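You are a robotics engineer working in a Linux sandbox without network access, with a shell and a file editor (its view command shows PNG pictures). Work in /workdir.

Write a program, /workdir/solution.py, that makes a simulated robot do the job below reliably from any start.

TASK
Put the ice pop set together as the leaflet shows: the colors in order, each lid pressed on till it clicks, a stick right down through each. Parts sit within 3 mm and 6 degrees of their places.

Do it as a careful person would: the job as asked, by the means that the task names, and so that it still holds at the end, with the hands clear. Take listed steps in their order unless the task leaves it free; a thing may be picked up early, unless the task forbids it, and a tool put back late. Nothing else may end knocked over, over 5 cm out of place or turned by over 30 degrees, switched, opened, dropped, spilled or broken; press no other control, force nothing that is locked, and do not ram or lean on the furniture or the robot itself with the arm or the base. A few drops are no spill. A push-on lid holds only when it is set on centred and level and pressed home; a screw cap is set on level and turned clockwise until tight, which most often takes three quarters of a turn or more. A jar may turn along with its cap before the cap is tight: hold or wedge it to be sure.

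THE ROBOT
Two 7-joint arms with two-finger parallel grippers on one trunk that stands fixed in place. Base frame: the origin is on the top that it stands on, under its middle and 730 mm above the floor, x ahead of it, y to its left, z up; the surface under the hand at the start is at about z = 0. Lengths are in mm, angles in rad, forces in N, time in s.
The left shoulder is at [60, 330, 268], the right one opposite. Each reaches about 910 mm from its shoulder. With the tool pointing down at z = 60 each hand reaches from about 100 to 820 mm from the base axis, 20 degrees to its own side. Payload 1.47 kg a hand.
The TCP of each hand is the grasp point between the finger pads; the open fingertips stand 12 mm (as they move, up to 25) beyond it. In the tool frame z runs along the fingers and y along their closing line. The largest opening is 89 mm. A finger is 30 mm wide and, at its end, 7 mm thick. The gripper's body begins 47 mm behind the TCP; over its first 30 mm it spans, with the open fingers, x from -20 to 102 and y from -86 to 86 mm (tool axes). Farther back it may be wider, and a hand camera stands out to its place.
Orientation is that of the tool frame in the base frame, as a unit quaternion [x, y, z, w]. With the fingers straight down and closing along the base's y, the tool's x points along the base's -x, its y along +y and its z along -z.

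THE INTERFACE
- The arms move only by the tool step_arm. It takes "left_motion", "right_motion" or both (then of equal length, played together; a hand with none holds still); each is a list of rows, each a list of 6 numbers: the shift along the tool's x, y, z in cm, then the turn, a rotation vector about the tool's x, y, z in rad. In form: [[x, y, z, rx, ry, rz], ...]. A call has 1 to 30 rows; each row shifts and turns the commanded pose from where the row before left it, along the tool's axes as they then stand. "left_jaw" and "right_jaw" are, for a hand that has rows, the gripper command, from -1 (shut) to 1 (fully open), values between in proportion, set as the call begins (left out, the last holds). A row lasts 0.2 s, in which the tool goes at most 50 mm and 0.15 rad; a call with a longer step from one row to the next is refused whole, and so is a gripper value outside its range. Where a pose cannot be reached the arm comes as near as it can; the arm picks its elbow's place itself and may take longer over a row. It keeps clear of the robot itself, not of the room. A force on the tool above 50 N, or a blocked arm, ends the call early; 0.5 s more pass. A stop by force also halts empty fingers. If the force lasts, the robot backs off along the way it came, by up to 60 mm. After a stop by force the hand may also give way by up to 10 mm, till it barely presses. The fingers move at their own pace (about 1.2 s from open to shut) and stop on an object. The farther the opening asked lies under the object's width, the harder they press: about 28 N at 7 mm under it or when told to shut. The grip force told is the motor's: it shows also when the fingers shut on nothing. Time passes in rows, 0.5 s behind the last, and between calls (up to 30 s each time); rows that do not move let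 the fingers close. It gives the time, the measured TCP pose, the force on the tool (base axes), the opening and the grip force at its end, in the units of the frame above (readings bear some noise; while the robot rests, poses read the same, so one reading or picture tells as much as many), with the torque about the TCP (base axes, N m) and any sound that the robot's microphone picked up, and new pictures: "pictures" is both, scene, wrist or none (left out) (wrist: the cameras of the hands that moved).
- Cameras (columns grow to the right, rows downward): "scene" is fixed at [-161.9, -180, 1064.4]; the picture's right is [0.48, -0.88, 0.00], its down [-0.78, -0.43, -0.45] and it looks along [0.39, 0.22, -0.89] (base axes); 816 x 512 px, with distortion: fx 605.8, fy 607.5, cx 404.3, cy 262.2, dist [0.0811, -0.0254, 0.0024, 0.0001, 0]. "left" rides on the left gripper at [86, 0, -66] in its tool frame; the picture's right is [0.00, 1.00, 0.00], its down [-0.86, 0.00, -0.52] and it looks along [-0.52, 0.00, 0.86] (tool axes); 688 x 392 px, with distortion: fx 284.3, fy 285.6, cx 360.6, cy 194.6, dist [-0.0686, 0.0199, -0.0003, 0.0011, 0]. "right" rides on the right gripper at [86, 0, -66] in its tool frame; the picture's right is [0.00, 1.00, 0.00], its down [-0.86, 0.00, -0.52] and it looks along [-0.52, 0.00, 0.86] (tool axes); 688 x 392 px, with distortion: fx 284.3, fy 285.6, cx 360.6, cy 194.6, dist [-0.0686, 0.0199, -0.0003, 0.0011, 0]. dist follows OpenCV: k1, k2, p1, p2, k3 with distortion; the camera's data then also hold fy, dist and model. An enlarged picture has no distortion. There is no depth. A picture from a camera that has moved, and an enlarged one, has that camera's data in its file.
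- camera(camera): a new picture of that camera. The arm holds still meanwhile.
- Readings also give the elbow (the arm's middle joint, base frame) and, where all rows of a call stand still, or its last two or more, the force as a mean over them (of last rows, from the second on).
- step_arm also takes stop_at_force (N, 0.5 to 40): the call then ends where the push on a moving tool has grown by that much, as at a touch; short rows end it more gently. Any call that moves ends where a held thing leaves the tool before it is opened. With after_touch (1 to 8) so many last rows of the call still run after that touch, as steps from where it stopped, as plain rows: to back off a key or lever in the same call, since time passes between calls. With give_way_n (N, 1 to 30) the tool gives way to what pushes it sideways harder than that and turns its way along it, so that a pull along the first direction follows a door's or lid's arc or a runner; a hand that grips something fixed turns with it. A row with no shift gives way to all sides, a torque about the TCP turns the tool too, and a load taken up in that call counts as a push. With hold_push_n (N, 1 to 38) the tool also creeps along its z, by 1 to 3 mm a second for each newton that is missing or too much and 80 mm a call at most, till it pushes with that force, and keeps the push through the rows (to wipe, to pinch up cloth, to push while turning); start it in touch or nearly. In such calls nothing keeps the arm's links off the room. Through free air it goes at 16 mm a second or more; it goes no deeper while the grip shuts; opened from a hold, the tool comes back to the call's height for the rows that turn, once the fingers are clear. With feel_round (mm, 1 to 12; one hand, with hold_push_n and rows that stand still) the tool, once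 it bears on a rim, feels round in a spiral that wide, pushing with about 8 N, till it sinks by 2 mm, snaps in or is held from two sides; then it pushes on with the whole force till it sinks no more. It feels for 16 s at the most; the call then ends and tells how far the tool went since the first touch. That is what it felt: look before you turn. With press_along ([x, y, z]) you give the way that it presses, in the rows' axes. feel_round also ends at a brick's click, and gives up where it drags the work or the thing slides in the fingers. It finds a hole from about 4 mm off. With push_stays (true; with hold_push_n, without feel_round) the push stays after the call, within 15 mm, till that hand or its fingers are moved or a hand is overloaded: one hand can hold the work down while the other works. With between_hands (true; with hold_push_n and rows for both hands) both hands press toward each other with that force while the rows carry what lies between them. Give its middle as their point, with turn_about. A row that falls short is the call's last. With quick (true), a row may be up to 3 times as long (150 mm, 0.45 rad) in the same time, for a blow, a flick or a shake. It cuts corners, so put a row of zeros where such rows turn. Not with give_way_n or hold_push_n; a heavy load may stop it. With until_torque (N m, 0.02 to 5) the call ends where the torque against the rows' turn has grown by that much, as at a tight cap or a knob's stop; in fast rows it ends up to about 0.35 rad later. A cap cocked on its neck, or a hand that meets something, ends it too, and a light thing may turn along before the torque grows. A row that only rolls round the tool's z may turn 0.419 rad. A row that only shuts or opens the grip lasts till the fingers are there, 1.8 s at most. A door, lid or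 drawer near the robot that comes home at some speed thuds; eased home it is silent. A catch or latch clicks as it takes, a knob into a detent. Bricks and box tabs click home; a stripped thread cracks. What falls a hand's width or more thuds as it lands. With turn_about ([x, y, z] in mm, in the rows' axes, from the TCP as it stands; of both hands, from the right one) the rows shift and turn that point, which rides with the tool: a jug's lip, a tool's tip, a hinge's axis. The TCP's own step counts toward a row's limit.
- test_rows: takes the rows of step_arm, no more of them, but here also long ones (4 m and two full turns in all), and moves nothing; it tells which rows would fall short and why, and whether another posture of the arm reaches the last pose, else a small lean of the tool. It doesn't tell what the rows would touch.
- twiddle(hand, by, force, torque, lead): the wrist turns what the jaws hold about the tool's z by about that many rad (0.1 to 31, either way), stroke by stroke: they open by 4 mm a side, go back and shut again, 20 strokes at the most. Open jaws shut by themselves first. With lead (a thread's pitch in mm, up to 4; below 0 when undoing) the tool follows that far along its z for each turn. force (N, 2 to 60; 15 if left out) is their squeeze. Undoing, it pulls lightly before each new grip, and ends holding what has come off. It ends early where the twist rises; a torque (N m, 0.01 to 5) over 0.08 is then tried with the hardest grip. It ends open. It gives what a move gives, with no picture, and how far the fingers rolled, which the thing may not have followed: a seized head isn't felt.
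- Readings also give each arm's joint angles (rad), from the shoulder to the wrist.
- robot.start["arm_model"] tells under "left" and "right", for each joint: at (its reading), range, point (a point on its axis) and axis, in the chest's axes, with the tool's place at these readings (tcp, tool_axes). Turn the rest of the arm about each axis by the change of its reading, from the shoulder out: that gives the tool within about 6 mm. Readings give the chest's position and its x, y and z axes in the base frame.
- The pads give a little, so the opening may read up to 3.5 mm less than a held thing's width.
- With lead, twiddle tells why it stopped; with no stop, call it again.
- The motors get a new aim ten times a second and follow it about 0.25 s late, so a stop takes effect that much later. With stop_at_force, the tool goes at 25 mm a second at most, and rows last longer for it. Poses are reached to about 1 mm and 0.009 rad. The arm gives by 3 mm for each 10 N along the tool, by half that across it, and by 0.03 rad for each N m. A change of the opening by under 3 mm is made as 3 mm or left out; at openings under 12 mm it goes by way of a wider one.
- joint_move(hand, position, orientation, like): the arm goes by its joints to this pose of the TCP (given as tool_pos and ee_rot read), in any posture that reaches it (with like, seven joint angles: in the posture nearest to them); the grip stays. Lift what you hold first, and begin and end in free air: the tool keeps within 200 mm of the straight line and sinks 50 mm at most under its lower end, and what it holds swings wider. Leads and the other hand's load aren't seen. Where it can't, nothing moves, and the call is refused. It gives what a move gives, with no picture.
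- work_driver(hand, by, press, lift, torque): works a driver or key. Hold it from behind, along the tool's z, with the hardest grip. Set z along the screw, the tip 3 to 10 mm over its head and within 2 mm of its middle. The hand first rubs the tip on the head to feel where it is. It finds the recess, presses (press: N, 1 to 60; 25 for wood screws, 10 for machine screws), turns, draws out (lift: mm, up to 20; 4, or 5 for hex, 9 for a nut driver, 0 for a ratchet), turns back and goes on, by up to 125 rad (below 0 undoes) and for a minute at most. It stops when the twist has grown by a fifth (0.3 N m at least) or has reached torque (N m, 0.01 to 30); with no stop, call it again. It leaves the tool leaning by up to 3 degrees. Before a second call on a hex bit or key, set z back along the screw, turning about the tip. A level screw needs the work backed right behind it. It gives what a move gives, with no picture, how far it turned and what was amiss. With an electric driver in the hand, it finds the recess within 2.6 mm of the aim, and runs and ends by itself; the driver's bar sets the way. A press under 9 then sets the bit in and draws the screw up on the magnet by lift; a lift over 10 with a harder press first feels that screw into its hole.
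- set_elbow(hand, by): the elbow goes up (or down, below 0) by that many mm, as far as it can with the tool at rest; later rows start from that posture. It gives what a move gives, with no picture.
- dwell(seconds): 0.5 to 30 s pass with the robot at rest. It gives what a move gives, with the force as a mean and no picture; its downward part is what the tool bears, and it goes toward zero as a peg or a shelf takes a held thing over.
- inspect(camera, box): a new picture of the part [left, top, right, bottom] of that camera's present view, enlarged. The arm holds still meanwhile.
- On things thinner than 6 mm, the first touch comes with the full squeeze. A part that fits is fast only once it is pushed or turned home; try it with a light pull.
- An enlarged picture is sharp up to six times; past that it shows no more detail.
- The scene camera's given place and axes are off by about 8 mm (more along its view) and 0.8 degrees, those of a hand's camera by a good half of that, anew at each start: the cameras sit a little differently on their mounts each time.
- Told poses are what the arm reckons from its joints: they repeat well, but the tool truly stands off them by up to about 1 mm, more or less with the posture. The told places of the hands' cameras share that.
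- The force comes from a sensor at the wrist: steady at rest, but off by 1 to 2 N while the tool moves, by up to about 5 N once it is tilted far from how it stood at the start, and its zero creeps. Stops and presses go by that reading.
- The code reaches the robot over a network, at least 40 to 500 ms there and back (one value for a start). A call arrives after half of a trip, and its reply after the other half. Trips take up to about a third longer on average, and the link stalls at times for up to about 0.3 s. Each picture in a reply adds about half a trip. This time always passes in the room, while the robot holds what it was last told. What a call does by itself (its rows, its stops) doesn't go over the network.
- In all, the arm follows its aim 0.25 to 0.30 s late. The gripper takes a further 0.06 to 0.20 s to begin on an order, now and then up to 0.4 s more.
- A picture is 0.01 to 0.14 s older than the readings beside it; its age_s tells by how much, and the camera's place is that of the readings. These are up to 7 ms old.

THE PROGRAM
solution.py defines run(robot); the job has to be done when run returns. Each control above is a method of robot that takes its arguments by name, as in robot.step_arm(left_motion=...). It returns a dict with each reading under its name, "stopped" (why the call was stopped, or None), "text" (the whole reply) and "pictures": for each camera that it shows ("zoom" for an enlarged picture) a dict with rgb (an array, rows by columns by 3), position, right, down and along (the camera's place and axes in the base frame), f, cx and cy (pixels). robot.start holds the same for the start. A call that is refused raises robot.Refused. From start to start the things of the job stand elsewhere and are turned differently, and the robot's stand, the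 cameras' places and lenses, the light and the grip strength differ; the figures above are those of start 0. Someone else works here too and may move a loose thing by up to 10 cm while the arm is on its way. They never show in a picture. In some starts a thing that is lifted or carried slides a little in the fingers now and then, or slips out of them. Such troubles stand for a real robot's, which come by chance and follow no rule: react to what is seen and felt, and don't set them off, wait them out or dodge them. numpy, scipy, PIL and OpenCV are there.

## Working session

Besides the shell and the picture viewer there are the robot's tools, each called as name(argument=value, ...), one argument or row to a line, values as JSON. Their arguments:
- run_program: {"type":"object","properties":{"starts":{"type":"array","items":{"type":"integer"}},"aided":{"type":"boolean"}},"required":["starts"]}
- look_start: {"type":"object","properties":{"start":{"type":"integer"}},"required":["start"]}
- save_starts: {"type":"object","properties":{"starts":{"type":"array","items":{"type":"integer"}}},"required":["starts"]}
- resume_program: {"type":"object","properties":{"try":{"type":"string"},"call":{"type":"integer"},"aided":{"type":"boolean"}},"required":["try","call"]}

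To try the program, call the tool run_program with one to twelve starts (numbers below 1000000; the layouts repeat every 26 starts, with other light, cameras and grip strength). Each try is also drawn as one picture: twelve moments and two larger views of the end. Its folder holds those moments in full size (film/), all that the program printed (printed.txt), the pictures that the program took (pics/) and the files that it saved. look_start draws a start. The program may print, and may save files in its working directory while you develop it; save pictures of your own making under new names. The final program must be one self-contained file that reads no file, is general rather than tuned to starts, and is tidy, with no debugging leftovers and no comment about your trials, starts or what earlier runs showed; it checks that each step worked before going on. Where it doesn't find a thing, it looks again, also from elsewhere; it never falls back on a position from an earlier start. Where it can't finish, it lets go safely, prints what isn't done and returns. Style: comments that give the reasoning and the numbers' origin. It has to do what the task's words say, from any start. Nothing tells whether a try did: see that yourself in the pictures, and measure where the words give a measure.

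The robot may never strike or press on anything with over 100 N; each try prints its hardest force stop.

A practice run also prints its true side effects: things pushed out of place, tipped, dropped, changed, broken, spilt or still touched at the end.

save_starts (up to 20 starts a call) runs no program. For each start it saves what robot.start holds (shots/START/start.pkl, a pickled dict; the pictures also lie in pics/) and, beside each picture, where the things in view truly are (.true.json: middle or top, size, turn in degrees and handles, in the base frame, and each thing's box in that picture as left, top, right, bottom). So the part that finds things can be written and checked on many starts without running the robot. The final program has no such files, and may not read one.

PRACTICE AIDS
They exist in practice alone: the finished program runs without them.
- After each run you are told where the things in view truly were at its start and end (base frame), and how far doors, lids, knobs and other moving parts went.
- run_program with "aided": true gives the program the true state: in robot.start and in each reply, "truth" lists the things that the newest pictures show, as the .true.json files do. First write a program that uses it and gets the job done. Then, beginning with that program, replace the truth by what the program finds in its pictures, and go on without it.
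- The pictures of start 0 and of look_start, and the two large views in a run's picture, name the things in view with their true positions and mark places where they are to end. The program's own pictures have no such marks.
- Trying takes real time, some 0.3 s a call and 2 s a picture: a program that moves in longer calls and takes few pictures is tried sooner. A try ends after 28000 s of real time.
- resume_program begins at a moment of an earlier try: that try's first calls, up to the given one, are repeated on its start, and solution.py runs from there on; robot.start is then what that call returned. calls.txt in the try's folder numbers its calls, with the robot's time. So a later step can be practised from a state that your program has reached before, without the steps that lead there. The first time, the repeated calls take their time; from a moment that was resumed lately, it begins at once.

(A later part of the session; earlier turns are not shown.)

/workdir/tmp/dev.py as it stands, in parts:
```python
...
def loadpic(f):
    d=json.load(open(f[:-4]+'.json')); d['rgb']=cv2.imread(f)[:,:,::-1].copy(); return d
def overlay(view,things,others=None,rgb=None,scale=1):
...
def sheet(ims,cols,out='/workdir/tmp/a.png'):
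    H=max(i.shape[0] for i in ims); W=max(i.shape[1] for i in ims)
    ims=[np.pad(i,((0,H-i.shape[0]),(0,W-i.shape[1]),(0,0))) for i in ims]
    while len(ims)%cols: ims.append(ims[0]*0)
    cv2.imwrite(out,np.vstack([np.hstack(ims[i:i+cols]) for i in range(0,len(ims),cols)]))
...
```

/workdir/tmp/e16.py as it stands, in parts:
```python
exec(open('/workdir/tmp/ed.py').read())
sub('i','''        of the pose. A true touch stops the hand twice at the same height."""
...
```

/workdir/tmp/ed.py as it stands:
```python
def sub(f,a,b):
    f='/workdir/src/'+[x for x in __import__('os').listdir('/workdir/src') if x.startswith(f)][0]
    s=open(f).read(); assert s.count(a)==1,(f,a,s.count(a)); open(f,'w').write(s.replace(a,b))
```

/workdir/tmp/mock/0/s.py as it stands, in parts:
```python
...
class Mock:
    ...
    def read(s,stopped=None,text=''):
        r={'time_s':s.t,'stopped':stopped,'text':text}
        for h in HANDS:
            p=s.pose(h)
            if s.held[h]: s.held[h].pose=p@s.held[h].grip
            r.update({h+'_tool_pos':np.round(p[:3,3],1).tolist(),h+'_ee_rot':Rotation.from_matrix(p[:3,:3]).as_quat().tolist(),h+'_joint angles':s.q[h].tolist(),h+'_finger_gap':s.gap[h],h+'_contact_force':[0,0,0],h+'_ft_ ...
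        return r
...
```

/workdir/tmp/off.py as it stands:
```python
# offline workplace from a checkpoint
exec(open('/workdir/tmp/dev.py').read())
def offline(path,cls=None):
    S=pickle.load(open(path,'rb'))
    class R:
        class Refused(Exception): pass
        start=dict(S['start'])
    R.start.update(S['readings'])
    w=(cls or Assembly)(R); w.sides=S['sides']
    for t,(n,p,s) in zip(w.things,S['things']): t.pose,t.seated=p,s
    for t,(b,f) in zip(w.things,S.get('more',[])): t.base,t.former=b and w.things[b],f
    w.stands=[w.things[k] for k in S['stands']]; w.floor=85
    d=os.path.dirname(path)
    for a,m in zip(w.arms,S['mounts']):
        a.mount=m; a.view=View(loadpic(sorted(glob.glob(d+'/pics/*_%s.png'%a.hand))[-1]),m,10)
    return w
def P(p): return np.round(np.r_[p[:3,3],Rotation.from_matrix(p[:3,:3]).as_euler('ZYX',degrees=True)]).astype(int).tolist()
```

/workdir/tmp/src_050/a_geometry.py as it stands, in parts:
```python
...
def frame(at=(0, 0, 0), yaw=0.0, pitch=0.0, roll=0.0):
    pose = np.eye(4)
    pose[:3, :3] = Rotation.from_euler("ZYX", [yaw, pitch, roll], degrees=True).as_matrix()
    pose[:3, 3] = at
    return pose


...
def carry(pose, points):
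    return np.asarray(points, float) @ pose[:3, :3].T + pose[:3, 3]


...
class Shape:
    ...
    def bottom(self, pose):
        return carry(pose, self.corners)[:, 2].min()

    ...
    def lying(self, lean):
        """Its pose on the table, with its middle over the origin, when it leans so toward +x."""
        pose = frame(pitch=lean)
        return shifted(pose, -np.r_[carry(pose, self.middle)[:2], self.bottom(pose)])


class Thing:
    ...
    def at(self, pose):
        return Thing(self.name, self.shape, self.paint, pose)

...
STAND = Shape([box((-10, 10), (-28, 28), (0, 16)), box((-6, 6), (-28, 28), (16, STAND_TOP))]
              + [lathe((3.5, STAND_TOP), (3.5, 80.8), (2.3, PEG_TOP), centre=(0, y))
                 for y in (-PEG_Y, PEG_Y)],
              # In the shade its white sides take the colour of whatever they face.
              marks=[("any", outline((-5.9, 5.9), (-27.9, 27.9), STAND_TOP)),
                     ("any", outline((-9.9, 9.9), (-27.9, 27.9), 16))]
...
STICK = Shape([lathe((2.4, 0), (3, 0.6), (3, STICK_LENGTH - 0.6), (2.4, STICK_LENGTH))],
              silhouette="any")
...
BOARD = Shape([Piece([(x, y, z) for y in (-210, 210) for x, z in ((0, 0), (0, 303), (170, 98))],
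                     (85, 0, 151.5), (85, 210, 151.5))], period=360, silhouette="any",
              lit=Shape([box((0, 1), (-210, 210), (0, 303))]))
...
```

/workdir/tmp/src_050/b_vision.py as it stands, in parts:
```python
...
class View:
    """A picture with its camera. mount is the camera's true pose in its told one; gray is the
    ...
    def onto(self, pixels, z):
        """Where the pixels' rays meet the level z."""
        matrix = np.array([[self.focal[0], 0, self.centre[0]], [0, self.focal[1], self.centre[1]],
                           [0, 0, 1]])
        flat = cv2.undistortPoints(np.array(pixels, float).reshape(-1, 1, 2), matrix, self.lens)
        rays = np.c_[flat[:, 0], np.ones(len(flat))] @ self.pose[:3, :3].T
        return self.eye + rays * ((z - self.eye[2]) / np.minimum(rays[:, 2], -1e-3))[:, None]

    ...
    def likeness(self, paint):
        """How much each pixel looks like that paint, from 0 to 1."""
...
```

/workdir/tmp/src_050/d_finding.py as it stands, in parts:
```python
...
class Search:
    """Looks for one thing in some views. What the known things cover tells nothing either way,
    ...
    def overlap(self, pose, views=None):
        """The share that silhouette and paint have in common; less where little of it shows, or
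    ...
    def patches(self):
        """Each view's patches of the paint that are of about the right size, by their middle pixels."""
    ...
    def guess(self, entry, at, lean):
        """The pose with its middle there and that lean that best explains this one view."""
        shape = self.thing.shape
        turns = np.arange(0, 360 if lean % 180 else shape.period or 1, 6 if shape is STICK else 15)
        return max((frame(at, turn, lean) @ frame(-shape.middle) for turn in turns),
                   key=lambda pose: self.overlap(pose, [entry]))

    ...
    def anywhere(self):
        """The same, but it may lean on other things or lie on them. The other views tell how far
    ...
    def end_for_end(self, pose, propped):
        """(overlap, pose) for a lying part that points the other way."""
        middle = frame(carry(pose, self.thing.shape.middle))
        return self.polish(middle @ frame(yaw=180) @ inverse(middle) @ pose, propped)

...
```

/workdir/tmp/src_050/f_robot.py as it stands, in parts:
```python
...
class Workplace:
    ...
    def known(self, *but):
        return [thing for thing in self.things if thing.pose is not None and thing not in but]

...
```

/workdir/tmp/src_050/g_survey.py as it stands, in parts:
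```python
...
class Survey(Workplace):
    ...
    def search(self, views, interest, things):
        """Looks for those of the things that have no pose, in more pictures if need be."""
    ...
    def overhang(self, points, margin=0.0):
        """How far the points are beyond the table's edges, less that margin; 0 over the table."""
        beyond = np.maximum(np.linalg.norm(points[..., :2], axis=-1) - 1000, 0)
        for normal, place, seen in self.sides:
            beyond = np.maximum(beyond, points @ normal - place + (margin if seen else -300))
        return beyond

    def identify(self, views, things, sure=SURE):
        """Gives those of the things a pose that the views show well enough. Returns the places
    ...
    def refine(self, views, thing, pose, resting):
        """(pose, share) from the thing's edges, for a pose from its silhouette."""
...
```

View /workdir/tmp/a.png

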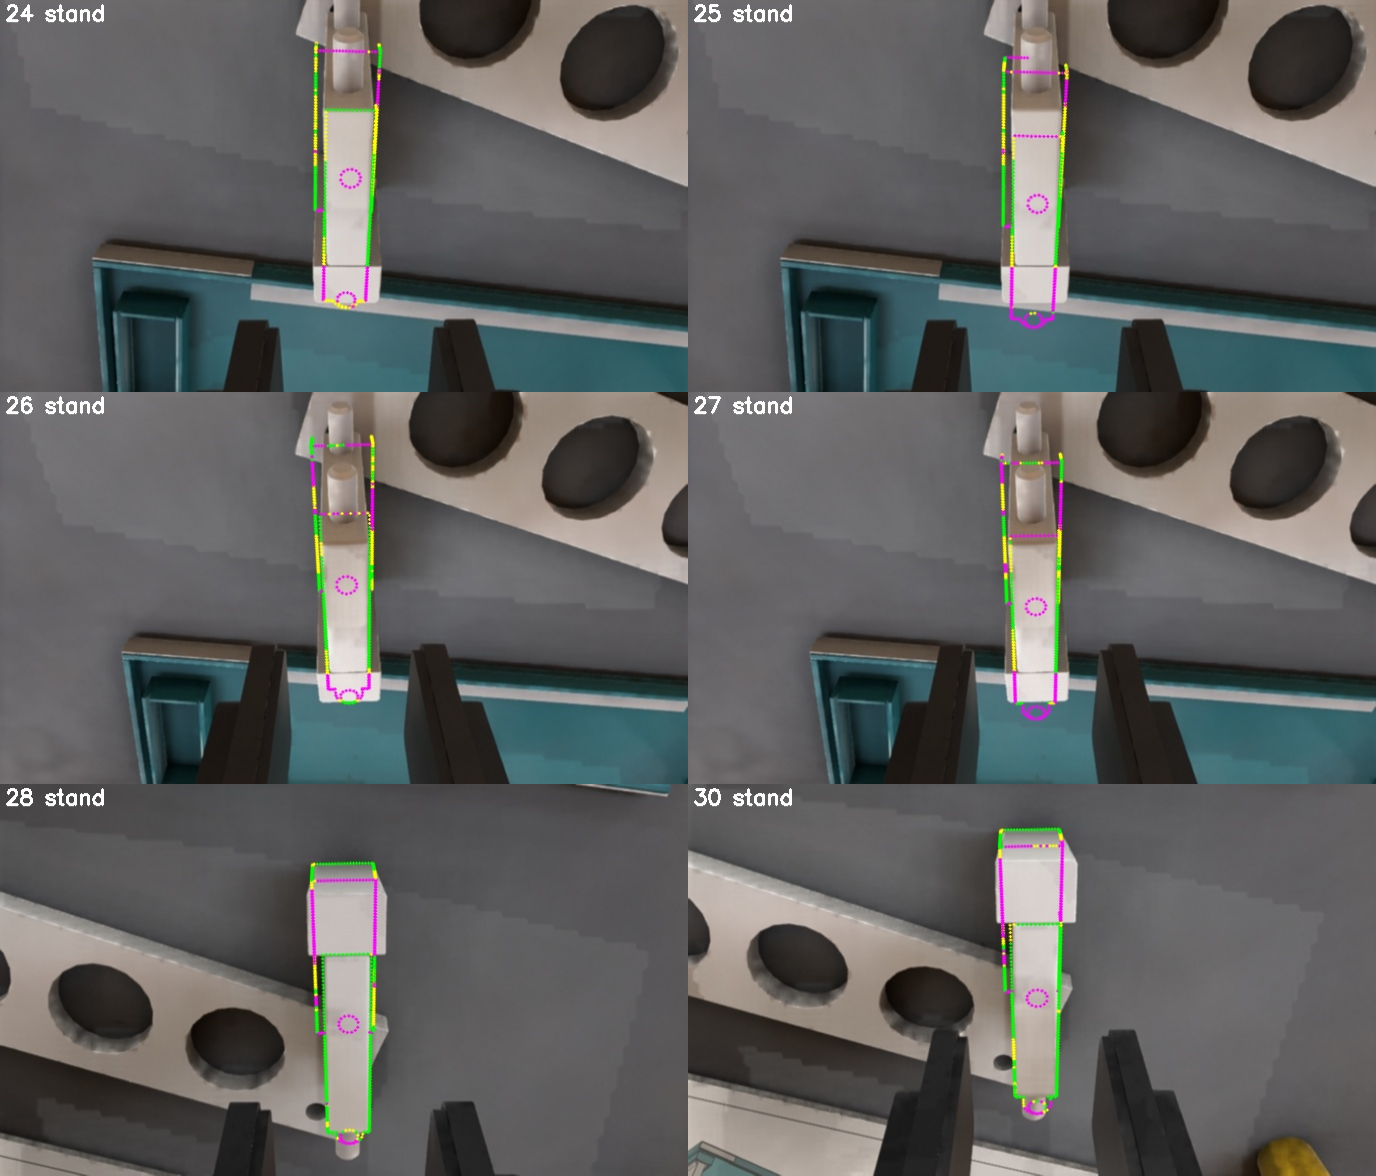

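```bash
cd /workdir; cat src/d_finding.py; cat src/g_survey.py
```

```text
# ---------------------------------------------------------------------------------------------
# Finding: patches of a part's paint suggest places, and its silhouette in all views decides
# ---------------------------------------------------------------------------------------------

class Search:
    """Looks for one thing in some views. What the known things cover tells nothing either way,
    unless its paint shows there: it may stand in front of them, or lie on them."""

    def __init__(self, views, thing, known, overhang):
        self.thing, self.overhang = thing, overhang
        # The robot and the leaflet may pass for any paint, and wood and warm colours for each other.
        alike = [None, "paper", thing.paint]
        alike += COLOURS[:3] * (thing.paint == "wood") + ("wood", "brown") * (thing.paint in COLOURS[:3])
        self.views = []
        for view in views:
            free, paint = view.clear.copy(), view.likeness(thing.paint)
            if thing.paint == "wood" and paint.any():       # so is the table's rim, 15 mm wide
                pixels = np.argwhere(paint > 0)
                free[tuple(pixels.T)] &= overhang(view.onto(pixels[:, ::-1], 0), 22) == 0
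            for other in known + view.robot:
                if view.window(other):
                    # A stick may lean by 12 mm in its hole, and must not be taken for another.
                    play = 12 * view.scale_at(other.middle) * (thing.shape is other.shape is STICK)
                    covered = cv2.dilate(view.draw(Shape(other.shape.pieces), other.pose), np.ones((3, 3)),
                                         iterations=int(view.focal[0] / 400 + play) + 2) > 0
                    if thing.shape in FALLEN and other.paint not in alike:
                        covered &= paint < 0.5
                    if thing.paint == "white" and other.shape is TRAY:
                        covered |= cv2.dilate(view.draw(STRIP_AND_LABELS, other.pose), np.ones((5, 5))) > 0
                    free &= ~covered
            self.views.append((view, free, paint * free))

    def overlap(self, pose, views=None):
        """The share that silhouette and paint have in common; less where little of it shows, or
        where it would stand out over the table's edge."""
        shape, common, joint = self.thing.shape, 0.0, 0.0
        for view, free, paint in self.views if views is None else views:
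            window = view.window(self.thing.at(pose), grow=0.6 if shape is BOARD else 0.2)
            if window:
                part = np.s_[window[1]:window[3], window[0]:window[2]]
                drawn = view.draw(shape, pose, window) * free[part]
                lit = shape.lit if lean_of(pose) < 45 else None
                due = drawn
                if lit:     # its shaded faces count for little
                    due = drawn * np.maximum(view.draw(lit, pose, window), 0.05 + 0.15 * paint[part])
                pixels = view.project(carry(pose, (lit if lit and shape is STAND else shape).corners))
                whole = cv2.contourArea(cv2.convexHull(pixels.astype(np.float32))) + 1
                common += (due * paint[part]).sum() / whole
                joint += (due + (1 - drawn) * paint[part]).sum() / whole
        overhang = self.overhang(carry(pose, shape.corners[::1 + len(shape.corners) // 20])).max()
        return common / (joint + 0.3) / (1 + (overhang / 100) ** 2)

    def support(self, pose):
        """Like the overlap, but half of it counts without the view that helps most, since a lit
        patch can fool any one view."""
        without = min(self.overlap(pose, self.views[:k] + self.views[k + 1:]) for k in range(len(self.views)))
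        return (self.overlap(pose) + without) / 2

    def patches(self):
        """Each view's patches of the paint that are of about the right size, by their middle pixels."""
        shape = self.thing.shape
        for entry in self.views:
            view, _, paint = entry
            patches = cv2.morphologyEx((paint > 0.5).astype(np.uint8), cv2.MORPH_CLOSE, np.ones((5, 5)))
            _, _, stats, centres = cv2.connectedComponentsWithStats(patches)
            for area, centre in zip(stats[1:, cv2.CC_STAT_AREA], centres[1:]):
                size = area / (shape.radius * view.scale_at(view.onto(centre, 20)[0])) ** 2
                if (0.015 if shape is STICK else 0.08) < size < 6:
                    yield entry, centre

    def guess(self, entry, at, lean):
        """The pose with its middle there and that lean that best explains this one view."""
        shape = self.thing.shape
        turns = np.arange(0, 360 if lean % 180 else shape.period or 1, 6 if shape is STICK else 15)
        return max((frame(at, turn, lean) @ frame(-shape.middle) for turn in turns),
                   key=lambda pose: self.overlap(pose, [entry]))

    def on_the_table(self, lean):
        """(overlap, pose) of the likeliest place where it rests on the table with that lean."""
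        height = carry(self.thing.shape.lying(lean), self.thing.shape.middle)[2]
        places = [(entry, entry[0].onto(centre, height)[0]) for entry, centre in self.patches()]
        guesses = [self.guess(entry, at, lean) for entry, at in places if not self.overhang(at)]
        if self.thing.shape is not BOARD:
            return self.best(guesses, 4)
        # A picture shows only a part of the leaflet, which hardly tells where it faces.
        middles = [frame(carry(guess, BOARD.middle)) for guess in guesses]
        return self.best([middle @ frame(yaw=turn) @ inverse(middle) @ guess
                          for middle, guess in zip(middles, guesses) for turn in range(0, 360, 45)], 12)

    def anywhere(self):
        """The same, but it may lean on other things or lie on them. The other views tell how far
        along its ray a patch is."""
        blurred = [(view, cv2.GaussianBlur(paint, (0, 0), view.focal[0] / 75))
                   for view, _, paint in self.views]
        # Its middle may be as high as when it stands on a lid of the rack.
        heights = np.arange(3, 118 + self.thing.shape.middle[2], 5)
        places = []
        for entry, centre in self.patches():
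            ray = entry[0].onto([centre] * len(heights), heights)
            support = sum(sample(paint, view.project(ray)[None])[0] for view, paint in blurred)
            at = np.average(ray, 0, np.exp(8 * support))
            if not self.overhang(at):
                places.append((support.max(), entry, at))
        places.sort(key=lambda place: -place[0])
        leans = range(0, 91, 15) if self.thing.shape in (STICK, PLATE) else range(0, 181, 20)
        return self.best([self.thing.former] + [self.guess(entry, at, lean) for _, entry, at in places[:6]
                                                for lean in leans], 7, propped=True)

    def end_for_end(self, pose, propped):
        """(overlap, pose) for a lying part that points the other way."""
        middle = frame(carry(pose, self.thing.shape.middle))
        return self.polish(middle @ frame(yaw=180) @ inverse(middle) @ pose, propped)

    def best(self, guesses, count, propped=False):
        """Polishes so many of the best guesses that are unlike each other."""
        found = []
        scored = [(self.overlap(pose), pose) for pose in guesses]
        for score, pose in sorted(scored, key=lambda pair: -pair[0]):
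            if len(found) < count and score > 0.1 and all(
                    distance(pose, other) > 20 or angle_between(pose, other) > 30 for _, other in found):
                found.append(self.polish(pose, propped))
        return max((pair for pair in found if not self.overhang(pair[1][:3, 3])), key=lambda pair: pair[0],
                   default=(0, None))

    def polish(self, pose, propped):
        """Slides and turns it on the table, and if propped also along and round its own axes, in
        ever smaller steps. With that freedom any pose fits a little better, which is taken off."""
        shape = self.thing.shape
        score = self.overlap(pose)
        sliding = [0, 1, 5] if shape.period or lean_of(pose) > 10 else [0, 1]
        step = max(shape.radius / 3, 12.0)
        while step > 1 - 0.5 * propped:
            steps = np.diag([step] * 3 + [np.degrees(step / shape.radius)] * 3)
            own = pose @ frame(shape.middle)
            level = frame(own[:3, 3], yaw_of(pose))
            moves = [(level, steps[k]) for k in sliding] + [(own, change) for change in steps] * propped
            trials = [about @ screw(sign * change) @ inverse(about) @ pose
                      for about, change in moves for sign in (-1, 1)]
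            trials = [shifted(trial, max(-shape.bottom(trial), 0) * UP) for trial in trials]
            better, moved = max(((self.overlap(trial), trial) for trial in trials), key=lambda pair: pair[0])
            if better > score + 1e-3:
                score, pose = better, moved
            else:
                step /= 2
        return score - 0.07 * propped, pose


# ---------------------------------------------------------------------------------------------
# Finding the set
# ---------------------------------------------------------------------------------------------

HEADROOM = 330.0        # a hand this high clears the leaflet, the tallest thing on the table
RACK_TOP = 160.0        # of the sticks in the finished set
FOUND = 0.32            # support: a thing in plain view has 0.5 or more, a lit patch about 0.2
SURE = 0.72             # support and share of the edge together; a look-alike gets up to 0.67


class Survey(Workplace):
    """Knows the parts of the set and finds them on the table."""

    def __init__(self, robot):
        super().__init__(robot)
        self.board = Thing("leaflet", BOARD, "paper")
        self.tray = Thing("tray", TRAY, "teal")
        self.block = Thing("stick block", BLOCK, "brown")
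        self.plate = Thing("rack plate", PLATE, "white")
        self.stands = [Thing("stand", STAND, "white") for _ in range(2)]
        self.molds = [Thing(colour + " mold", MOLD, colour) for colour in COLOURS]
        self.lids = [Thing(colour + " lid", LID, colour) for colour in COLOURS]
        self.sticks = [Thing("stick", STICK, "wood") for _ in COLOURS]
        for k, stick in enumerate(self.sticks):
            stick.base, stick.offset = self.block, frame((STICK_PITCH * (k - 2), 0, BLOCK_HOLE_FLOOR))
        # Large things come first: once found, they no longer confuse the search for the others.
        self.things = [self.board, self.tray, self.block, *self.sticks, self.plate, *self.molds,
                       *self.lids, *self.stands]
        self.cells = grid(range(-240, 900, 60), range(-780, 781, 60), [20])     # where things may be

    def find_everything(self):
        views = []
        for arm in self.arms:
            picture = self.robot.start["pictures"][arm.hand]
            arm.view = View(picture, arm.mount, arm.gap, robot=self.links(arm), arm=arm)
            views.append(arm.view)
        for arm in self.arms:
            self.glide(arm, shifted(arm.pose, max(HEADROOM + 30 - arm.pose[2, 3], 0) * UP), gap=LOOKING_GAP,
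                       pause=5)
            views.append(self.look(arm))
        self.sides = find_table(views)
        self.floor = HEADROOM - 50      # until the leaflet is found, it might be anywhere
        interest = np.ones(len(self.cells))
        for arm in self.arms:
            views += self.look_further(interest, [arm], 4)
            self.sides = find_table(views) or self.sides
        views = views[2:]
        self.identify(views, self.things)
        self.search(views, interest, [self.board, self.tray, self.plate])
        self.floor = STICK_LENGTH + 10
        for arm in self.arms[::-1]:
            self.calibrate(arm)
        # The same pictures show more once the cameras' true places are known.
        for view in views:
            view.remount(view.arm.mount)
        for thing in self.things:
            thing.pose = None
        self.search(views, interest, self.things)
        self.floor = 0.0

    def look_further(self, interest, arms, count=1):
        """Takes those pictures from above that show the most of the table's cells of interest,
        and lowers the interest in what they show."""
        shoulders = np.array([arm.kinematics.shoulder for arm in self.arms])
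        wanted = np.linalg.norm(self.cells[:, None, :2] - shoulders[:, :2], axis=2).min(1) < 780
        wanted &= self.overhang(self.cells) == 0
        fixed = Solids(self.fixed + [self.board] * (self.board.pose is not None))
        options, shows = [], []
        for arm in arms:
            foot = arm.kinematics.shoulder * (1, 1, 0)
            bearings = np.sign(foot[1]) * np.arange(-120, 91, 15)
            poses = [tool_down(carry(frame(foot, bearing), (radius, 0, HEADROOM + 45)), bearing + turn, 31)
                     for bearing in bearings for radius in (260, 400, 540) for turn in (90, 180, 270)]
            for pose, joints in zip(*self.stations(arm, poses)):
                if pose[1, 3] * np.sign(foot[1]) > -120:      # the far side is the other arm's
                    view = arm.view.from_tool(pose)
                    shown = unit(self.cells - view.eye)[:, 2] ** 4 * wanted
                    shown[shown < 0.1] = 0
                    shown[shown > 0] *= view.sees(self.cells[shown > 0], fixed, 50)
                    options.append((arm, pose, joints))
                    shows.append(shown)
        chosen = []
        while options and len(chosen) < count:
            chosen.append((np.array(shows) @ interest).argmax())
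            interest *= 1 - 0.8 * shows[chosen[-1]]
            shows[chosen[-1]] = 0 * interest
        views = []
        for arm, pose, _ in sorted((options[k] for k in chosen),
                                   key=lambda option: abs(option[2][0] - 2.5)):
            try:
                self.go(arm, pose)
            except Blocked:
                continue
            if arm.gap > LOOKING_GAP + 5:
                self.set_jaws(arm, LOOKING_GAP)
            views.append(self.look(arm))
        return views

    def search(self, views, interest, things):
        """Looks for those of the things that have no pose, in more pictures if need be."""
        for attempt in range(7):
            # A thing in the shade never shows clearly, so less is asked once more has been seen.
            for place in self.identify(views, things, SURE - 0.06 * attempt):
                interest += 0.3 * self.around(place)
            missing = [thing.name for thing in things if thing.pose is None]
            if not missing:
                return
            if attempt < 6:
                views += self.look_further(interest, [arm for arm in self.arms if not arm.load], 2)
        raise Trouble("not found: " + ", ".join(missing))

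    def find_again(self, thing):
        """Looks for a thing that has been moved or dropped, first near where it was. One that
        stood in the tray or the block may have gone along with that."""
        interest = 0.02 + self.around(thing.middle)
        floor, self.floor = self.floor, RACK_TOP + 10
        try:
            views = self.look_further(interest, [arm for arm in self.arms if not arm.load], 3)
            for sought in filter(None, (thing.base, thing)):
                if sought is not thing and self.confirm(views, sought):
                    continue
                group = [sought] + [rider for rider in self.things if rider.base is sought]
                before = [member.pose for member in group]
                for member, pose in zip(group, before):
                    member.pose, member.former, member.offset = None, pose, inverse(before[0]) @ pose
                try:
                    self.search(views, interest, [sought])
                    if sought.shape in FALLEN:
                        self.look_closely(sought)
                finally:
                    # What stands where it stood, in the tray or the block, keeps its finer measure.
                    moved = sought.pose is not None and (
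                        (sought is thing and not thing.base) or distance(sought.pose, before[0]) > 6
                        or lean_of(sought.pose) > 10)
                    for member, pose in zip(group, before) if not moved else ():
                        member.pose = pose
                if moved:
                    sought.base, sought.seated = None, False
                    return
        finally:
            self.floor = floor

    def confirm(self, views, thing):
        """Whether the views show the thing where it is thought to be."""
        pose, share = fit(views, thing, Solids(self.known(thing)), (3, 3, 0, 0, 0, 1))
        note("confirm", thing.name, share, pose)
        return share > 0.35 and distance(pose, thing.pose) < 6

    def look_closely(self, part):
        """Enlarged pictures from several sides tell better how a fallen part lies."""
        for arm in sorted(self.arms, key=lambda arm: np.linalg.norm(arm.kinematics.shoulder - part.middle)):
            if not arm.load and (views := self.circle(arm, part)):
                part.former, part.pose = part.pose, None
                self.identify(views, [part])
                part.pose = part.former if part.pose is None else part.pose
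                return

    def in_tray(self, part):
        """Whether the part has fallen into the tray or against it."""
        return lean_of(part.pose) > 10 and Solids([self.tray]).distance(part.middle) < 30

    def around(self, place):
        """A weight for each cell, which falls off beyond the 100 mm that things get moved by."""
        return np.exp(-(np.linalg.norm((self.cells - place)[:, :2], axis=1) / 130) ** 2)

    def overhang(self, points, margin=0.0):
        """How far the points are beyond the table's edges, less that margin; 0 over the table."""
        beyond = np.maximum(np.linalg.norm(points[..., :2], axis=-1) - 1000, 0)
        for normal, place, seen in self.sides:
            beyond = np.maximum(beyond, points @ normal - place + (margin if seen else -300))
        return beyond

    def identify(self, views, things, sure=SURE):
        """Gives those of the things a pose that the views show well enough. Returns the places
        where they show one faintly."""
        doubtful = []
        for thing in things:
            if thing.pose is not None:
                continue
            astray = thing.former is not None and thing.shape in FALLEN
            leans = [BOARD_LEAN if thing is self.board else 0] * (thing.shape is not STICK)
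            leans += FALLEN[thing.shape] if astray else []
            search = Search(views, thing, self.known(thing), self.overhang)
            guesses = [(*search.on_the_table(lean), False) for lean in leans]
            if astray:
                guesses.append((*search.anywhere(), True))
            lead, pose, _ = max(guesses, key=lambda guess: guess[0], default=(0, None, False))
            score, share = 0 if pose is None else search.support(pose), 0
            if score > FOUND:
                # Between silhouettes that fit alike, the edges decide.
                close = [guess for guess in guesses if guess[1] is not None and guess[0] > lead - 0.12]
                if thing.shape in (STAND, MOLD):
                    close += [(*search.end_for_end(pose, propped), propped)
                              for _, pose, propped in close if 45 < lean_of(pose) < 135]
                fits = [(overlap, *self.refine(views, thing, pose, not propped))
                        for overlap, pose, propped in close]
                note("fits", *[x for f in fits for x in f])
                _, pose, share = max(fits, key=lambda each: each[0] + 0.25 * each[2])
            if score > FOUND and score + share > sure:
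                thing.pose = pose
                note("identify", thing.name, round(score, 2), round(float(share), 2), thing.pose)
            elif score > FOUND / 2:
                note("not identified", thing.name, round(score, 2), pose)
                doubtful.append(thing.at(pose).middle)
            if thing in (self.tray, self.block) and thing.pose is not None:
                if thing.former is not None and thing.pose[:3, 0] @ thing.former[:3, 0] < 0:
                    thing.pose = thing.pose @ frame(yaw=180)
                for rider in self.things:
                    if rider.base is thing:
                        rider.pose = thing.pose @ rider.offset
        return doubtful

    def refine(self, views, thing, pose, resting):
        """(pose, share) from the thing's edges, for a pose from its silhouette."""
        astray = thing.former is not None and thing.shape in FALLEN
        found, others = thing.at(pose), Solids(self.known(thing))
        about = frame(found.middle, yaw_of(pose))
        turn = 3 * (bool(thing.shape.period) or astray)
        pose, share = fit(views, found, others, (4, 4, 0, 0, 0, turn), about)
        balls = load_balls(thing.shape, pose)
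        alone = (Solids(others.things + self.fixed).distance(balls[:, :3]) > balls[:, 3] + 8).all()
        if astray and not (alone and resting):
            # A silhouette hardly shows whether one side rests on the tray's rim; the edges do.
            levers = carry(inverse(about) @ found.pose, thing.shape.corners)
            turns = [min(np.degrees(5 / np.linalg.norm(np.delete(levers, k, 1), axis=1).max()), 10)
                     for k in range(3)]
            free = fit(views, found, others, (3, 3, 4, *turns), about)
            if free[1] > share + 0.12 * resting:
                pose, share = free
        lowest = thing.shape.bottom(pose)
        if astray and (alone or lowest < 0):
            pose = shifted(pose, -lowest * UP)
        return restated(thing.shape, pose), share

    def circle(self, arm, thing):
        """Enlarged pictures of a thing, with what stands in it, from up to four unlike sides;
        none if the hand cannot get to three."""
        if arm.gap > LOOKING_GAP + 5:
            self.set_jaws(arm, LOOKING_GAP)
        group = [thing] + [rider for rider in self.things if rider.base is thing]
        corners = np.vstack([carry(member.pose, member.shape.corners) for member in group])
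        poses = []
        for yaw, tilt, reach in itertools.product(range(0, 360, 20), (0, 25), (200, 260, 340)):
            camera = tool_down((0, 0, 0), yaw, tilt) @ TOOL_TO_CAMERA
            # The fingers are below the picture's middle, so the part goes above it.
            poses.append(tool_down(corners.mean(0) - carry(camera, (0, -0.2 * reach, reach)), yaw, tilt))
        poses, joints = self.stations(arm, poses)
        others = Solids(self.known(*group) + self.fixed)
        points = carry(thing.pose, grid(*(np.linspace(low, high, 3 + int((high - low) / 35))[1:-1]
                                          for low, high in zip(thing.shape.low, thing.shape.high))))
        view = arm.view.with_gap(arm.gap)
        merit = np.array([view.from_tool(pose).sees(points, others, 8).mean() for pose in poses])
        merit = (merit > 0.6) * (merit - poses[:, 2, 3] / 1000)
        turns = Rotation.from_matrix(poses[:, :3, :3]) if len(poses) else []
        chosen, unlike = [], np.ones(len(poses))
        while len(chosen) < 4 and (merit * unlike > 0.1).any():
            chosen.append((merit * unlike).argmax())
            unlike = np.minimum(unlike, (turns * turns[int(chosen[-1])].inv()).magnitude() / np.pi)
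        views = []
        for k in sorted(chosen, key=lambda k: joints[k, 6]) if len(chosen) > 2 else ():
            try:
                self.go(arm, poses[k])
            except Blocked:
                continue
            views += filter(None, [self.zoom(arm, corners, 15)])
        return views if len(views) > 2 else []

    def calibrate(self, arm):
        """Finds where the camera truly sits, from pictures of one part from unlike sides. The
        plate's long crisp edges serve best; the tray does where the plate is hard to get at."""
        for thing in (self.plate, self.tray, self.plate, self.tray):
            if views := self.circle(arm, thing):
                pose, share, mount = fit(views, thing, Solids(self.known(thing) + self.fixed),
                                         (10, 10, 0.7, 0.1, 0.1, 2), mount=arm.mount)
                note("calibrate", arm.hand, thing.name, len(views), round(float(share), 2), pose, mount)
                if share > 0.6:
                    arm.mount, thing.pose = mount, pose
                    return
        raise Trouble(f"the {arm.hand} camera could not be calibrated")
```

```bash
cd /workdir; cat tmp/t67.py; sed -n '30,60p' tmp/dev.py; grep -n "camera\|inspect\|CHECKPOINT" runs/051_start92/log.txt | sed -n '30,110p' | cut -c1-60 | awk '{printf "%s %s %s | ", $2,$3,$4}'; ls runs/051_start92/*.pkl | head -20; ls runs/051_start92/pics | sed -n '50,90p' | tr '\n' ' '
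```

```text
exec(open('/workdir/tmp/off.py').read())
d='/workdir/runs/048_start67/'
w=offline(d+'cp_140.pkl')
L,R=w.arms
wide=[View(loadpic(f),R.mount,10,arm=R) for f in sorted(glob.glob(d+'pics/1[34]*_right.png'))]
gray=View(loadpic(sorted(glob.glob(d+'pics/*_left.png'))[0]),L.mount,10).gray
zs=sorted(glob.glob(d+'pics/1[56]*_zoom.png')); print(zs)
zoom=[View(loadpic(f),L.mount,10,gray,arm=L) for f in zs[:4]]
s=[x for x in w.stands if lean_of(x.pose)>10][0]; print(P(s.pose),gray)
if __name__=='__main__':
    ims=[]
    for v in zoom:
        ims.append(overlay(v,[s])[::-1,::-1]); ims.append(cv2.cvtColor((v.likeness('white')*255).astype(np.uint8),cv2.COLOR_GRAY2BGR))
    sheet(ims,2)
    c=pickle.load(open(f'/workdir/runs/{run}/cases/{n:03d}.pkl','rb'))
    if run not in _J: _J[run]={f:json.load(open(f)) for f in glob.glob(f'/workdir/runs/{run}/pics/*zoom.json')}
    f=min(_J[run],key=lambda f:np.linalg.norm(np.array(_J[run][f]['position'])-c['told'][:3,3])+1e-4*abs(_J[run][f]['f']-c.get('f',0)))
    v=View(loadpic(f[:-5]+'.png'),c['mount'],c['gap'],c['gray'])
    return v,mkthing(*c['thing']),[mkthing(*o) for o in c['others']],c
#123 inspect left | #132 inspect left | 132 stand t | #136 inspect left | #140 inspect left | #150 camera left | #153 camera left | #156 camera left | #159 inspect left | #162 inspect left | #165 inspect left | #168 inspect left | 168 stand t | #178 inspect right | #182 inspect right | #192 camera left | #195 camera left | #198 camera left | #201 inspect left | #204 inspect left | #207 inspect left | #210 inspect left | 210 stand t | #218 inspect right | #222 inspect right | #230 inspect right | #233 inspect right | #236 inspect right | #240 inspect right | #288 camera right | #295 camera left | #298 camera left | #301 inspect left | #305 inspect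 left | #308 inspect left | #312 inspect left | 312 stand t | #321 inspect right | #324 inspect right | #327 inspect right | #333 camera right | #340 camera left | #343 camera left | #346 inspect left | #350 inspect left | #353 inspect left | #357 inspect left | 357 stand t | #365 inspect right | #369 inspect right | #372 inspect right | #378 camera right | #385 camera left | #388 camera left | #391 inspect left | #395 inspect left | #398 inspect left | #402 inspect left | 402 stand t | #406 inspect left | #409 inspect left | #412 inspect left | #421 camera right | #429 camera left | #432 camera left | #435 inspect left | #438 inspect left | #441 inspect left | #445 inspect left | 445 stand t | #454 inspect right | #459 inspect right | #467 inspect right | #476 inspect right | 476 stand t | #483 inspect right | #488 inspect right | #496 inspect right | #499 inspect right | #507 inspect right | 507 stand t | runs/051_start92/cp_064.pkl
runs/051_start92/cp_095.pkl
runs/051_start92/cp_1013.pkl
runs/051_start92/cp_1039.pkl
runs/051_start92/cp_105.pkl
runs/051_start92/cp_1073.pkl
runs/051_start92/cp_1115.pkl
runs/051_start92/cp_1190.pkl
runs/051_start92/cp_1251.pkl
runs/051_start92/cp_1307.pkl
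runs/051_start92/cp_132.pkl
runs/051_start92/cp_1348.pkl
runs/051_start92/cp_168.pkl
runs/051_start92/cp_210.pkl
runs/051_start92/cp_312.pkl
runs/051_start92/cp_357.pkl
runs/051_start92/cp_402.pkl
runs/051_start92/cp_445.pkl
runs/051_start92/cp_476.pkl
runs/051_start92/cp_507.pkl
1001_zoom.png 1004_zoom.json 1004_zoom.png 1013_zoom.json 1013_zoom.png 1017_zoom.json 1017_zoom.png 1022_zoom.json 1022_zoom.png 1029_zoom.json 1029_zoom.png 1032_zoom.json 1032_zoom.png 103_zoom.json 103_zoom.png 1041_zoom.json 1041_zoom.png 1045_zoom.json 1045_zoom.png 1049_zoom.json 1049_zoom.png 1056_zoom.json 1056_zoom.png 1060_zoom.json 1060_zoom.png 1068_zoom.json 1068_zoom.png 1072_zoom.json 1072_zoom.png 1076_zoom.json 1076_zoom.png 1083_zoom.json 1083_zoom.png 1086_zoom.json 1086_zoom.png 1095_zoom.json 1095_zoom.png 1103_zoom.json 1103_zoom.png 1107_zoom.json 1107_zoom.png 
```

```bash
cd /workdir; cat > tmp/e1.py <<'EOF'
exec(open('/workdir/tmp/ed.py').read())
sub('d', '''    def guess(self, entry, at, lean):
        """The pose with its middle there and that lean that best explains this one view."""
        shape = self.thing.shape
        turns = np.arange(0, 360 if lean % 180 else shape.period or 1, 6 if shape is STICK else 15)
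        return max((frame(at, turn, lean) @ frame(-shape.middle) for turn in turns),
                   key=lambda pose: self.overlap(pose, [entry]))

    def on_the_table(self, lean):
        """(overlap, pose) of the likeliest place where it rests on the table with that lean."""
        height = carry(self.thing.shape.lying(lean), self.thing.shape.middle)[2]
        places = [(entry, entry[0].onto(centre, height)[0]) for entry, centre in self.patches()]
        guesses = [self.guess(entry, at, lean) for entry, at in places if not self.overhang(at)]
        if self.thing.shape is not BOARD:
''', '''    def guess(self, entry, at, lean, spin=0.0):
        """The pose with its middle there, that lean and that spin about its own z that best
        explains this one view."""
        shape = self.thing.shape
        turns = np.arange(0, 360 if lean % 180 else shape.period or 1, 6 if shape is STICK else 15)
        return max((frame(at, turn, lean) @ frame(yaw=spin) @ frame(-shape.middle) for turn in turns),
                   key=lambda pose: self.overlap(pose, [entry]))

    def on_the_table(self, lean, spin=0.0):
        """(overlap, pose) of the likeliest place where it rests on the table with that lean and spin."""
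        shape = self.thing.shape
        height = -shape.bottom(frame(pitch=lean) @ frame(yaw=spin) @ frame(-shape.middle))
        places = [(entry, entry[0].onto(centre, height)[0]) for entry, centre in self.patches()]
        guesses = [self.guess(entry, at, lean, spin) for entry, at in places if not self.overhang(at)]
        if shape is not BOARD:
''')
sub('g', '''            if astray:
                guesses.append((*search.anywhere(), True))
''', '''            if astray:
                guesses.append((*search.anywhere(), True))
                if thing.shape is STAND:        # it also rests on its narrow side
                    guesses.append((*search.on_the_table(90, -90), False))
''')
EOF
python tmp/e1.py; cat > tmp/t72.py <<'EOF'
exec(open('/workdir/tmp/off.py').read())
d='/workdir/runs/051_start92/'
def note(*a):
    print('   ',*[P(x) if getattr(x,'shape',0)==(4,4) else (round(float(x),2) if isinstance(x,(float,np.floating)) else x) for x in a])
for cp,wide,zs in ((168,(150,153,156),(159,162,165,168)),(210,(192,195,198),(201,204,207,210)),(312,(288,295,298),(301,305,308,312)),(357,(333,340,343),(346,350,353,357)),(402,(378,385,388),(391,395,398,402)),(445,(421,429,432),(435,438,441,445))):
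    w=offline(d+'cp_%03d.pkl'%cp); L,R=w.arms
    W=[]
    for n in wide:
        f=glob.glob(d+'pics/%03d_*.png'%n)[0]; a=L if 'left' in f else R; W.append(View(loadpic(f),a.mount,10,arm=a))
    Z=[View(loadpic(d+'pics/%03d_zoom.png'%n),L.mount,10,W[-1].gray,arm=L) for n in zs]
    s=[x for x in w.stands if not x.seated][0]; print(cp,P(s.pose))
    for views in (W,Z):
        t=time.time(); s.former,s.pose=s.pose,None; w.identify(views,[s]); print('  %.1fs'%(time.time()-t))
        if s.pose is None: s.pose=s.former
EOF
python tmp/t72.py 2>&1 | cut -c1-330
```

```text
Traceback (most recent call last):
  File "/workdir/tmp/t72.py", line 9, in <module>
    f=glob.glob(d+'pics/%03d_*.png'%n)[0]; a=L if 'left' in f else R; W.append(View(loadpic(f),a.mount,10,arm=a))
      ~~~~~~~~~~~~~~~~~~~~~~~~~~~~~~~~^^^
IndexError: list index out of range
```

```bash
cd /workdir; ls runs/051_start92/pics | grep png | sort -n | sed -n '25,90p' | tr '\n' ' '
```

```text
103_zoom.png 114_zoom.png 121_zoom.png 131_zoom.png 135_zoom.png 145_zoom.png 155_zoom.png 159_zoom.png 164_zoom.png 175_left.png 178_left.png 181_left.png 185_zoom.png 188_zoom.png 191_zoom.png 194_zoom.png 205_zoom.png 210_zoom.png 221_left.png 224_left.png 227_left.png 230_zoom.png 234_zoom.png 237_zoom.png 240_zoom.png 249_zoom.png 253_zoom.png 262_zoom.png 265_zoom.png 268_zoom.png 272_zoom.png 322_right.png 329_left.png 333_left.png 336_zoom.png 340_zoom.png 343_zoom.png 347_zoom.png 357_zoom.png 360_zoom.png 363_zoom.png 370_right.png 377_left.png 380_left.png 383_zoom.png 388_zoom.png 391_zoom.png 395_zoom.png 404_zoom.png 408_zoom.png 411_zoom.png 417_right.png 425_left.png 428_left.png 431_zoom.png 435_zoom.png 438_zoom.png 442_zoom.png 447_zoom.png 450_zoom.png 453_zoom.png 462_right.png 471_left.png 474_left.png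 477_zoom.png 480_zoom.png 
```

```bash
cd /workdir; python - <<'EOF'
import re
s=open('/workdir/tmp/t72.py').read()
a=s.index('for cp,wide'); b=s.index(':\n    w=offline')
s=s[:a]+"for cp,wide,zs in ((168,(175,178,181),(185,188,191,194)),(210,(221,224,227),(230,234,237,240)),(312,(322,329,333),(336,340,343,347)),(357,(370,377,380),(383,388,391,395)),(402,(417,425,428),(431,435,438,442)))"+s[b:]
open('/workdir/tmp/t72.py','w').write(s)
EOF
python tmp/t72.py 2>&1 | cut -c1-330
```

```text
168 [400, 257, 0, 105, 0, 0]
    fits 0.8 [401, 258, 0, 105, 0, 0] 0.38 0.72 [398, 255, 5, 104, 2, 10] 0.39
    identify stand 0.78 0.38 [401, 258, 0, 105, 0, 0]
  4.9s
    fits 0.78 [400, 257, 0, 105, 0, 0] 0.18 0.72 [403, 261, 3, -74, 3, 5] 0.26 0.77 [375, 251, 28, -76, 0, -80] 0.7 0.62 [449, 267, 28, 99, 0, -90] 0.19
    identify stand 0.76 0.7 [375, 251, 28, -76, 0, -80]
  11.6s
210 [399, 256, 0, 104, 0, 0]
    fits 0.8 [401, 258, 0, 104, 0, 0] 0.36 0.73 [402, 258, 2, -76, 0, -5] 0.37
    identify stand 0.77 0.36 [401, 258, 0, 104, 0, 0]
  4.6s
    fits 0.76 [399, 256, 0, 104, 0, 0] 0.2 0.69 [398, 257, 0, 102, 0, 1] 0.25
    identify stand 0.75 0.2 [399, 256, 0, 104, 0, 0]
  8.5s
312 [170, 93, 0, 2, 0, 0]
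    fits 0.61 [171, 88, 0, 1, 0, 0] 0.29 0.66 [168, 108, 19, 2, 4, 40] 0.45 0.71 [170, 124, 28, -179, 0, -90] 0.89 0.58 [172, 43, 28, 2, 0, -90] 0.45
    identify stand 0.67 0.89 [170, 124, 28, -179, 0, -90]
  5.4s
    fits 0.68 [170, 93, 0, 2, 0, 0] 0.09 0.68 [172, 124, 28, 180, 0, -90] 0.59 0.64 [172, 125, 28, 180, 0, -90] 0.54 0.5 [175, 56, 28, 7, 2, -89] 0.22 0.55 [177, 46, 28, 8, 0, -90] 0.15
    identify stand 0.67 0.59 [172, 124, 28, 180, 0, -90]
  10.3s
357 [170, 93, 0, 4, 0, 0]
    fits 0.61 [171, 87, 0, 1, 0, 0] 0.34 0.64 [167, 116, 21, 2, 4, 48] 0.45 0.69 [170, 125, 28, -180, 0, -90] 0.88 0.56 [172, 43, 28, 1, 0, -90] 0.45
    identify stand 0.65 0.88 [170, 125, 28, -180, 0, -90]
  5.8s
    fits 0.67 [170, 93, 0, 4, 0, 0] 0.13 0.68 [172, 125, 28, -180, 0, -90] 0.8 0.74 [171, 125, 28, -180, 0, -90] 0.76 0.49 [172, 52, 27, 1, 1, -71] 0.2 0.54 [175, 45, 28, 6, 0, -90] 0.19
    identify stand 0.71 0.76 [171, 125, 28, -180, 0, -90]
  11.2s
402 [170, 93, 0, 2, 0, 0]
    fits 0.6 [171, 96, 0, 1, 0, 0] 0.3 0.64 [168, 111, 20, 3, 3, 44] 0.41 0.7 [170, 124, 28, -180, 0, -90] 0.85 0.55 [171, 43, 28, 1, 0, -90] 0.42
    identify stand 0.65 0.85 [170, 124, 28, -180, 0, -90]
  5.6s
    fits 0.68 [170, 93, 0, 2, 0, 0] 0.1 0.67 [172, 124, 28, 180, 0, -90] 0.69 0.63 [171, 125, 28, 180, 0, -90] 0.63 0.49 [177, 46, 28, 7, 3, -80] 0.15 0.54 [177, 46, 28, 8, 0, -90] 0.16
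    identify stand 0.67 0.69 [172, 124, 28, 180, 0, -90]
  9.4s
```

```bash
cd /workdir; cat > tmp/t73.py <<'EOF'
exec(open('/workdir/tmp/t72.py').read().split('for cp,wide')[0])
for cp,wide,zs in ((168,(175,178,181),(185,188,191,194)),(210,(221,224,227),(230,234,237,240))):
    w=offline(d+'cp_%03d.pkl'%cp); L,R=w.arms
    W=[]
    for n in wide:
        f=glob.glob(d+'pics/%03d_*.png'%n)[0]; a=L if 'left' in f else R; W.append(View(loadpic(f),a.mount,10,arm=a))
    Z=[View(loadpic(d+'pics/%03d_zoom.png'%n),L.mount,10,W[-1].gray,arm=L) for n in zs]
    s=[x for x in w.stands if not x.seated][0]; print(cp,P(s.pose))
    for views in (W,Z):
        s.former=s.pose; se=Search(views,s,w.known(s),w.overhang)
        o,p=se.on_the_table(90,-90); note('narrow',o,p,*w.refine(views,s,p,True)[::-1])
        o,p=se.end_for_end(p,False); note('  other',o,p,*w.refine(views,s,p,True)[::-1])
        p=frame((372,250,28),-76,0,-90); note('  true',se.overlap(p),*w.refine(views,s,p,True)[::-1])
ims=[]
for v in Z[:4]:
    ims.append(overlay(v,[s.at(p)])[::-1,::-1]); ims.append(cv2.cvtColor((v.likeness('white')*255).astype(np.uint8),cv2.COLOR_GRAY2BGR))
sheet([cv2.resize(i,None,fx=.6,fy=.6) for i in ims],2)
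EOF
python tmp/t73.py 2>&1 | cut -c1-330
```

```text
168 [400, 257, 0, 105, 0, 0]
    narrow 0.53 [434, 268, 28, 107, 0, -90] 0.27 [436, 270, 28, 111, 0, -90]
      other 0.46 [356, 243, 28, -73, 0, -90] 0.49 [372, 248, 28, -73, 0, -90]
      true 0.65 0.74 [375, 250, 33, -74, 0, -81]
    narrow 0.77 [373, 250, 28, -75, 0, -90] 0.7 [375, 251, 28, -76, 0, -80]
      other 0.62 [450, 267, 28, 100, 0, -90] 0.19 [449, 267, 28, 99, 0, -90]
      true 0.77 0.7 [375, 251, 28, -76, 0, -80]
210 [399, 256, 0, 104, 0, 0]
    narrow 0.55 [437, 267, 28, 105, 0, -90] 0.39 [440, 266, 39, 102, -1, -96]
      other 0.49 [358, 246, 28, -75, 0, -90] 0.49 [372, 249, 28, -74, 0, -90]
      true 0.66 0.76 [376, 250, 33, -74, 0, -80]
    narrow 0.62 [437, 267, 28, 105, 0, -90] 0.16 [438, 267, 28, 106, 0, -90]
      other 0.57 [359, 246, 28, -75, 0, -90] 0.29 [372, 249, 28, -76, 0, -90]
      true 0.74 0.69 [377, 251, 29, -76, 0, -79]
```

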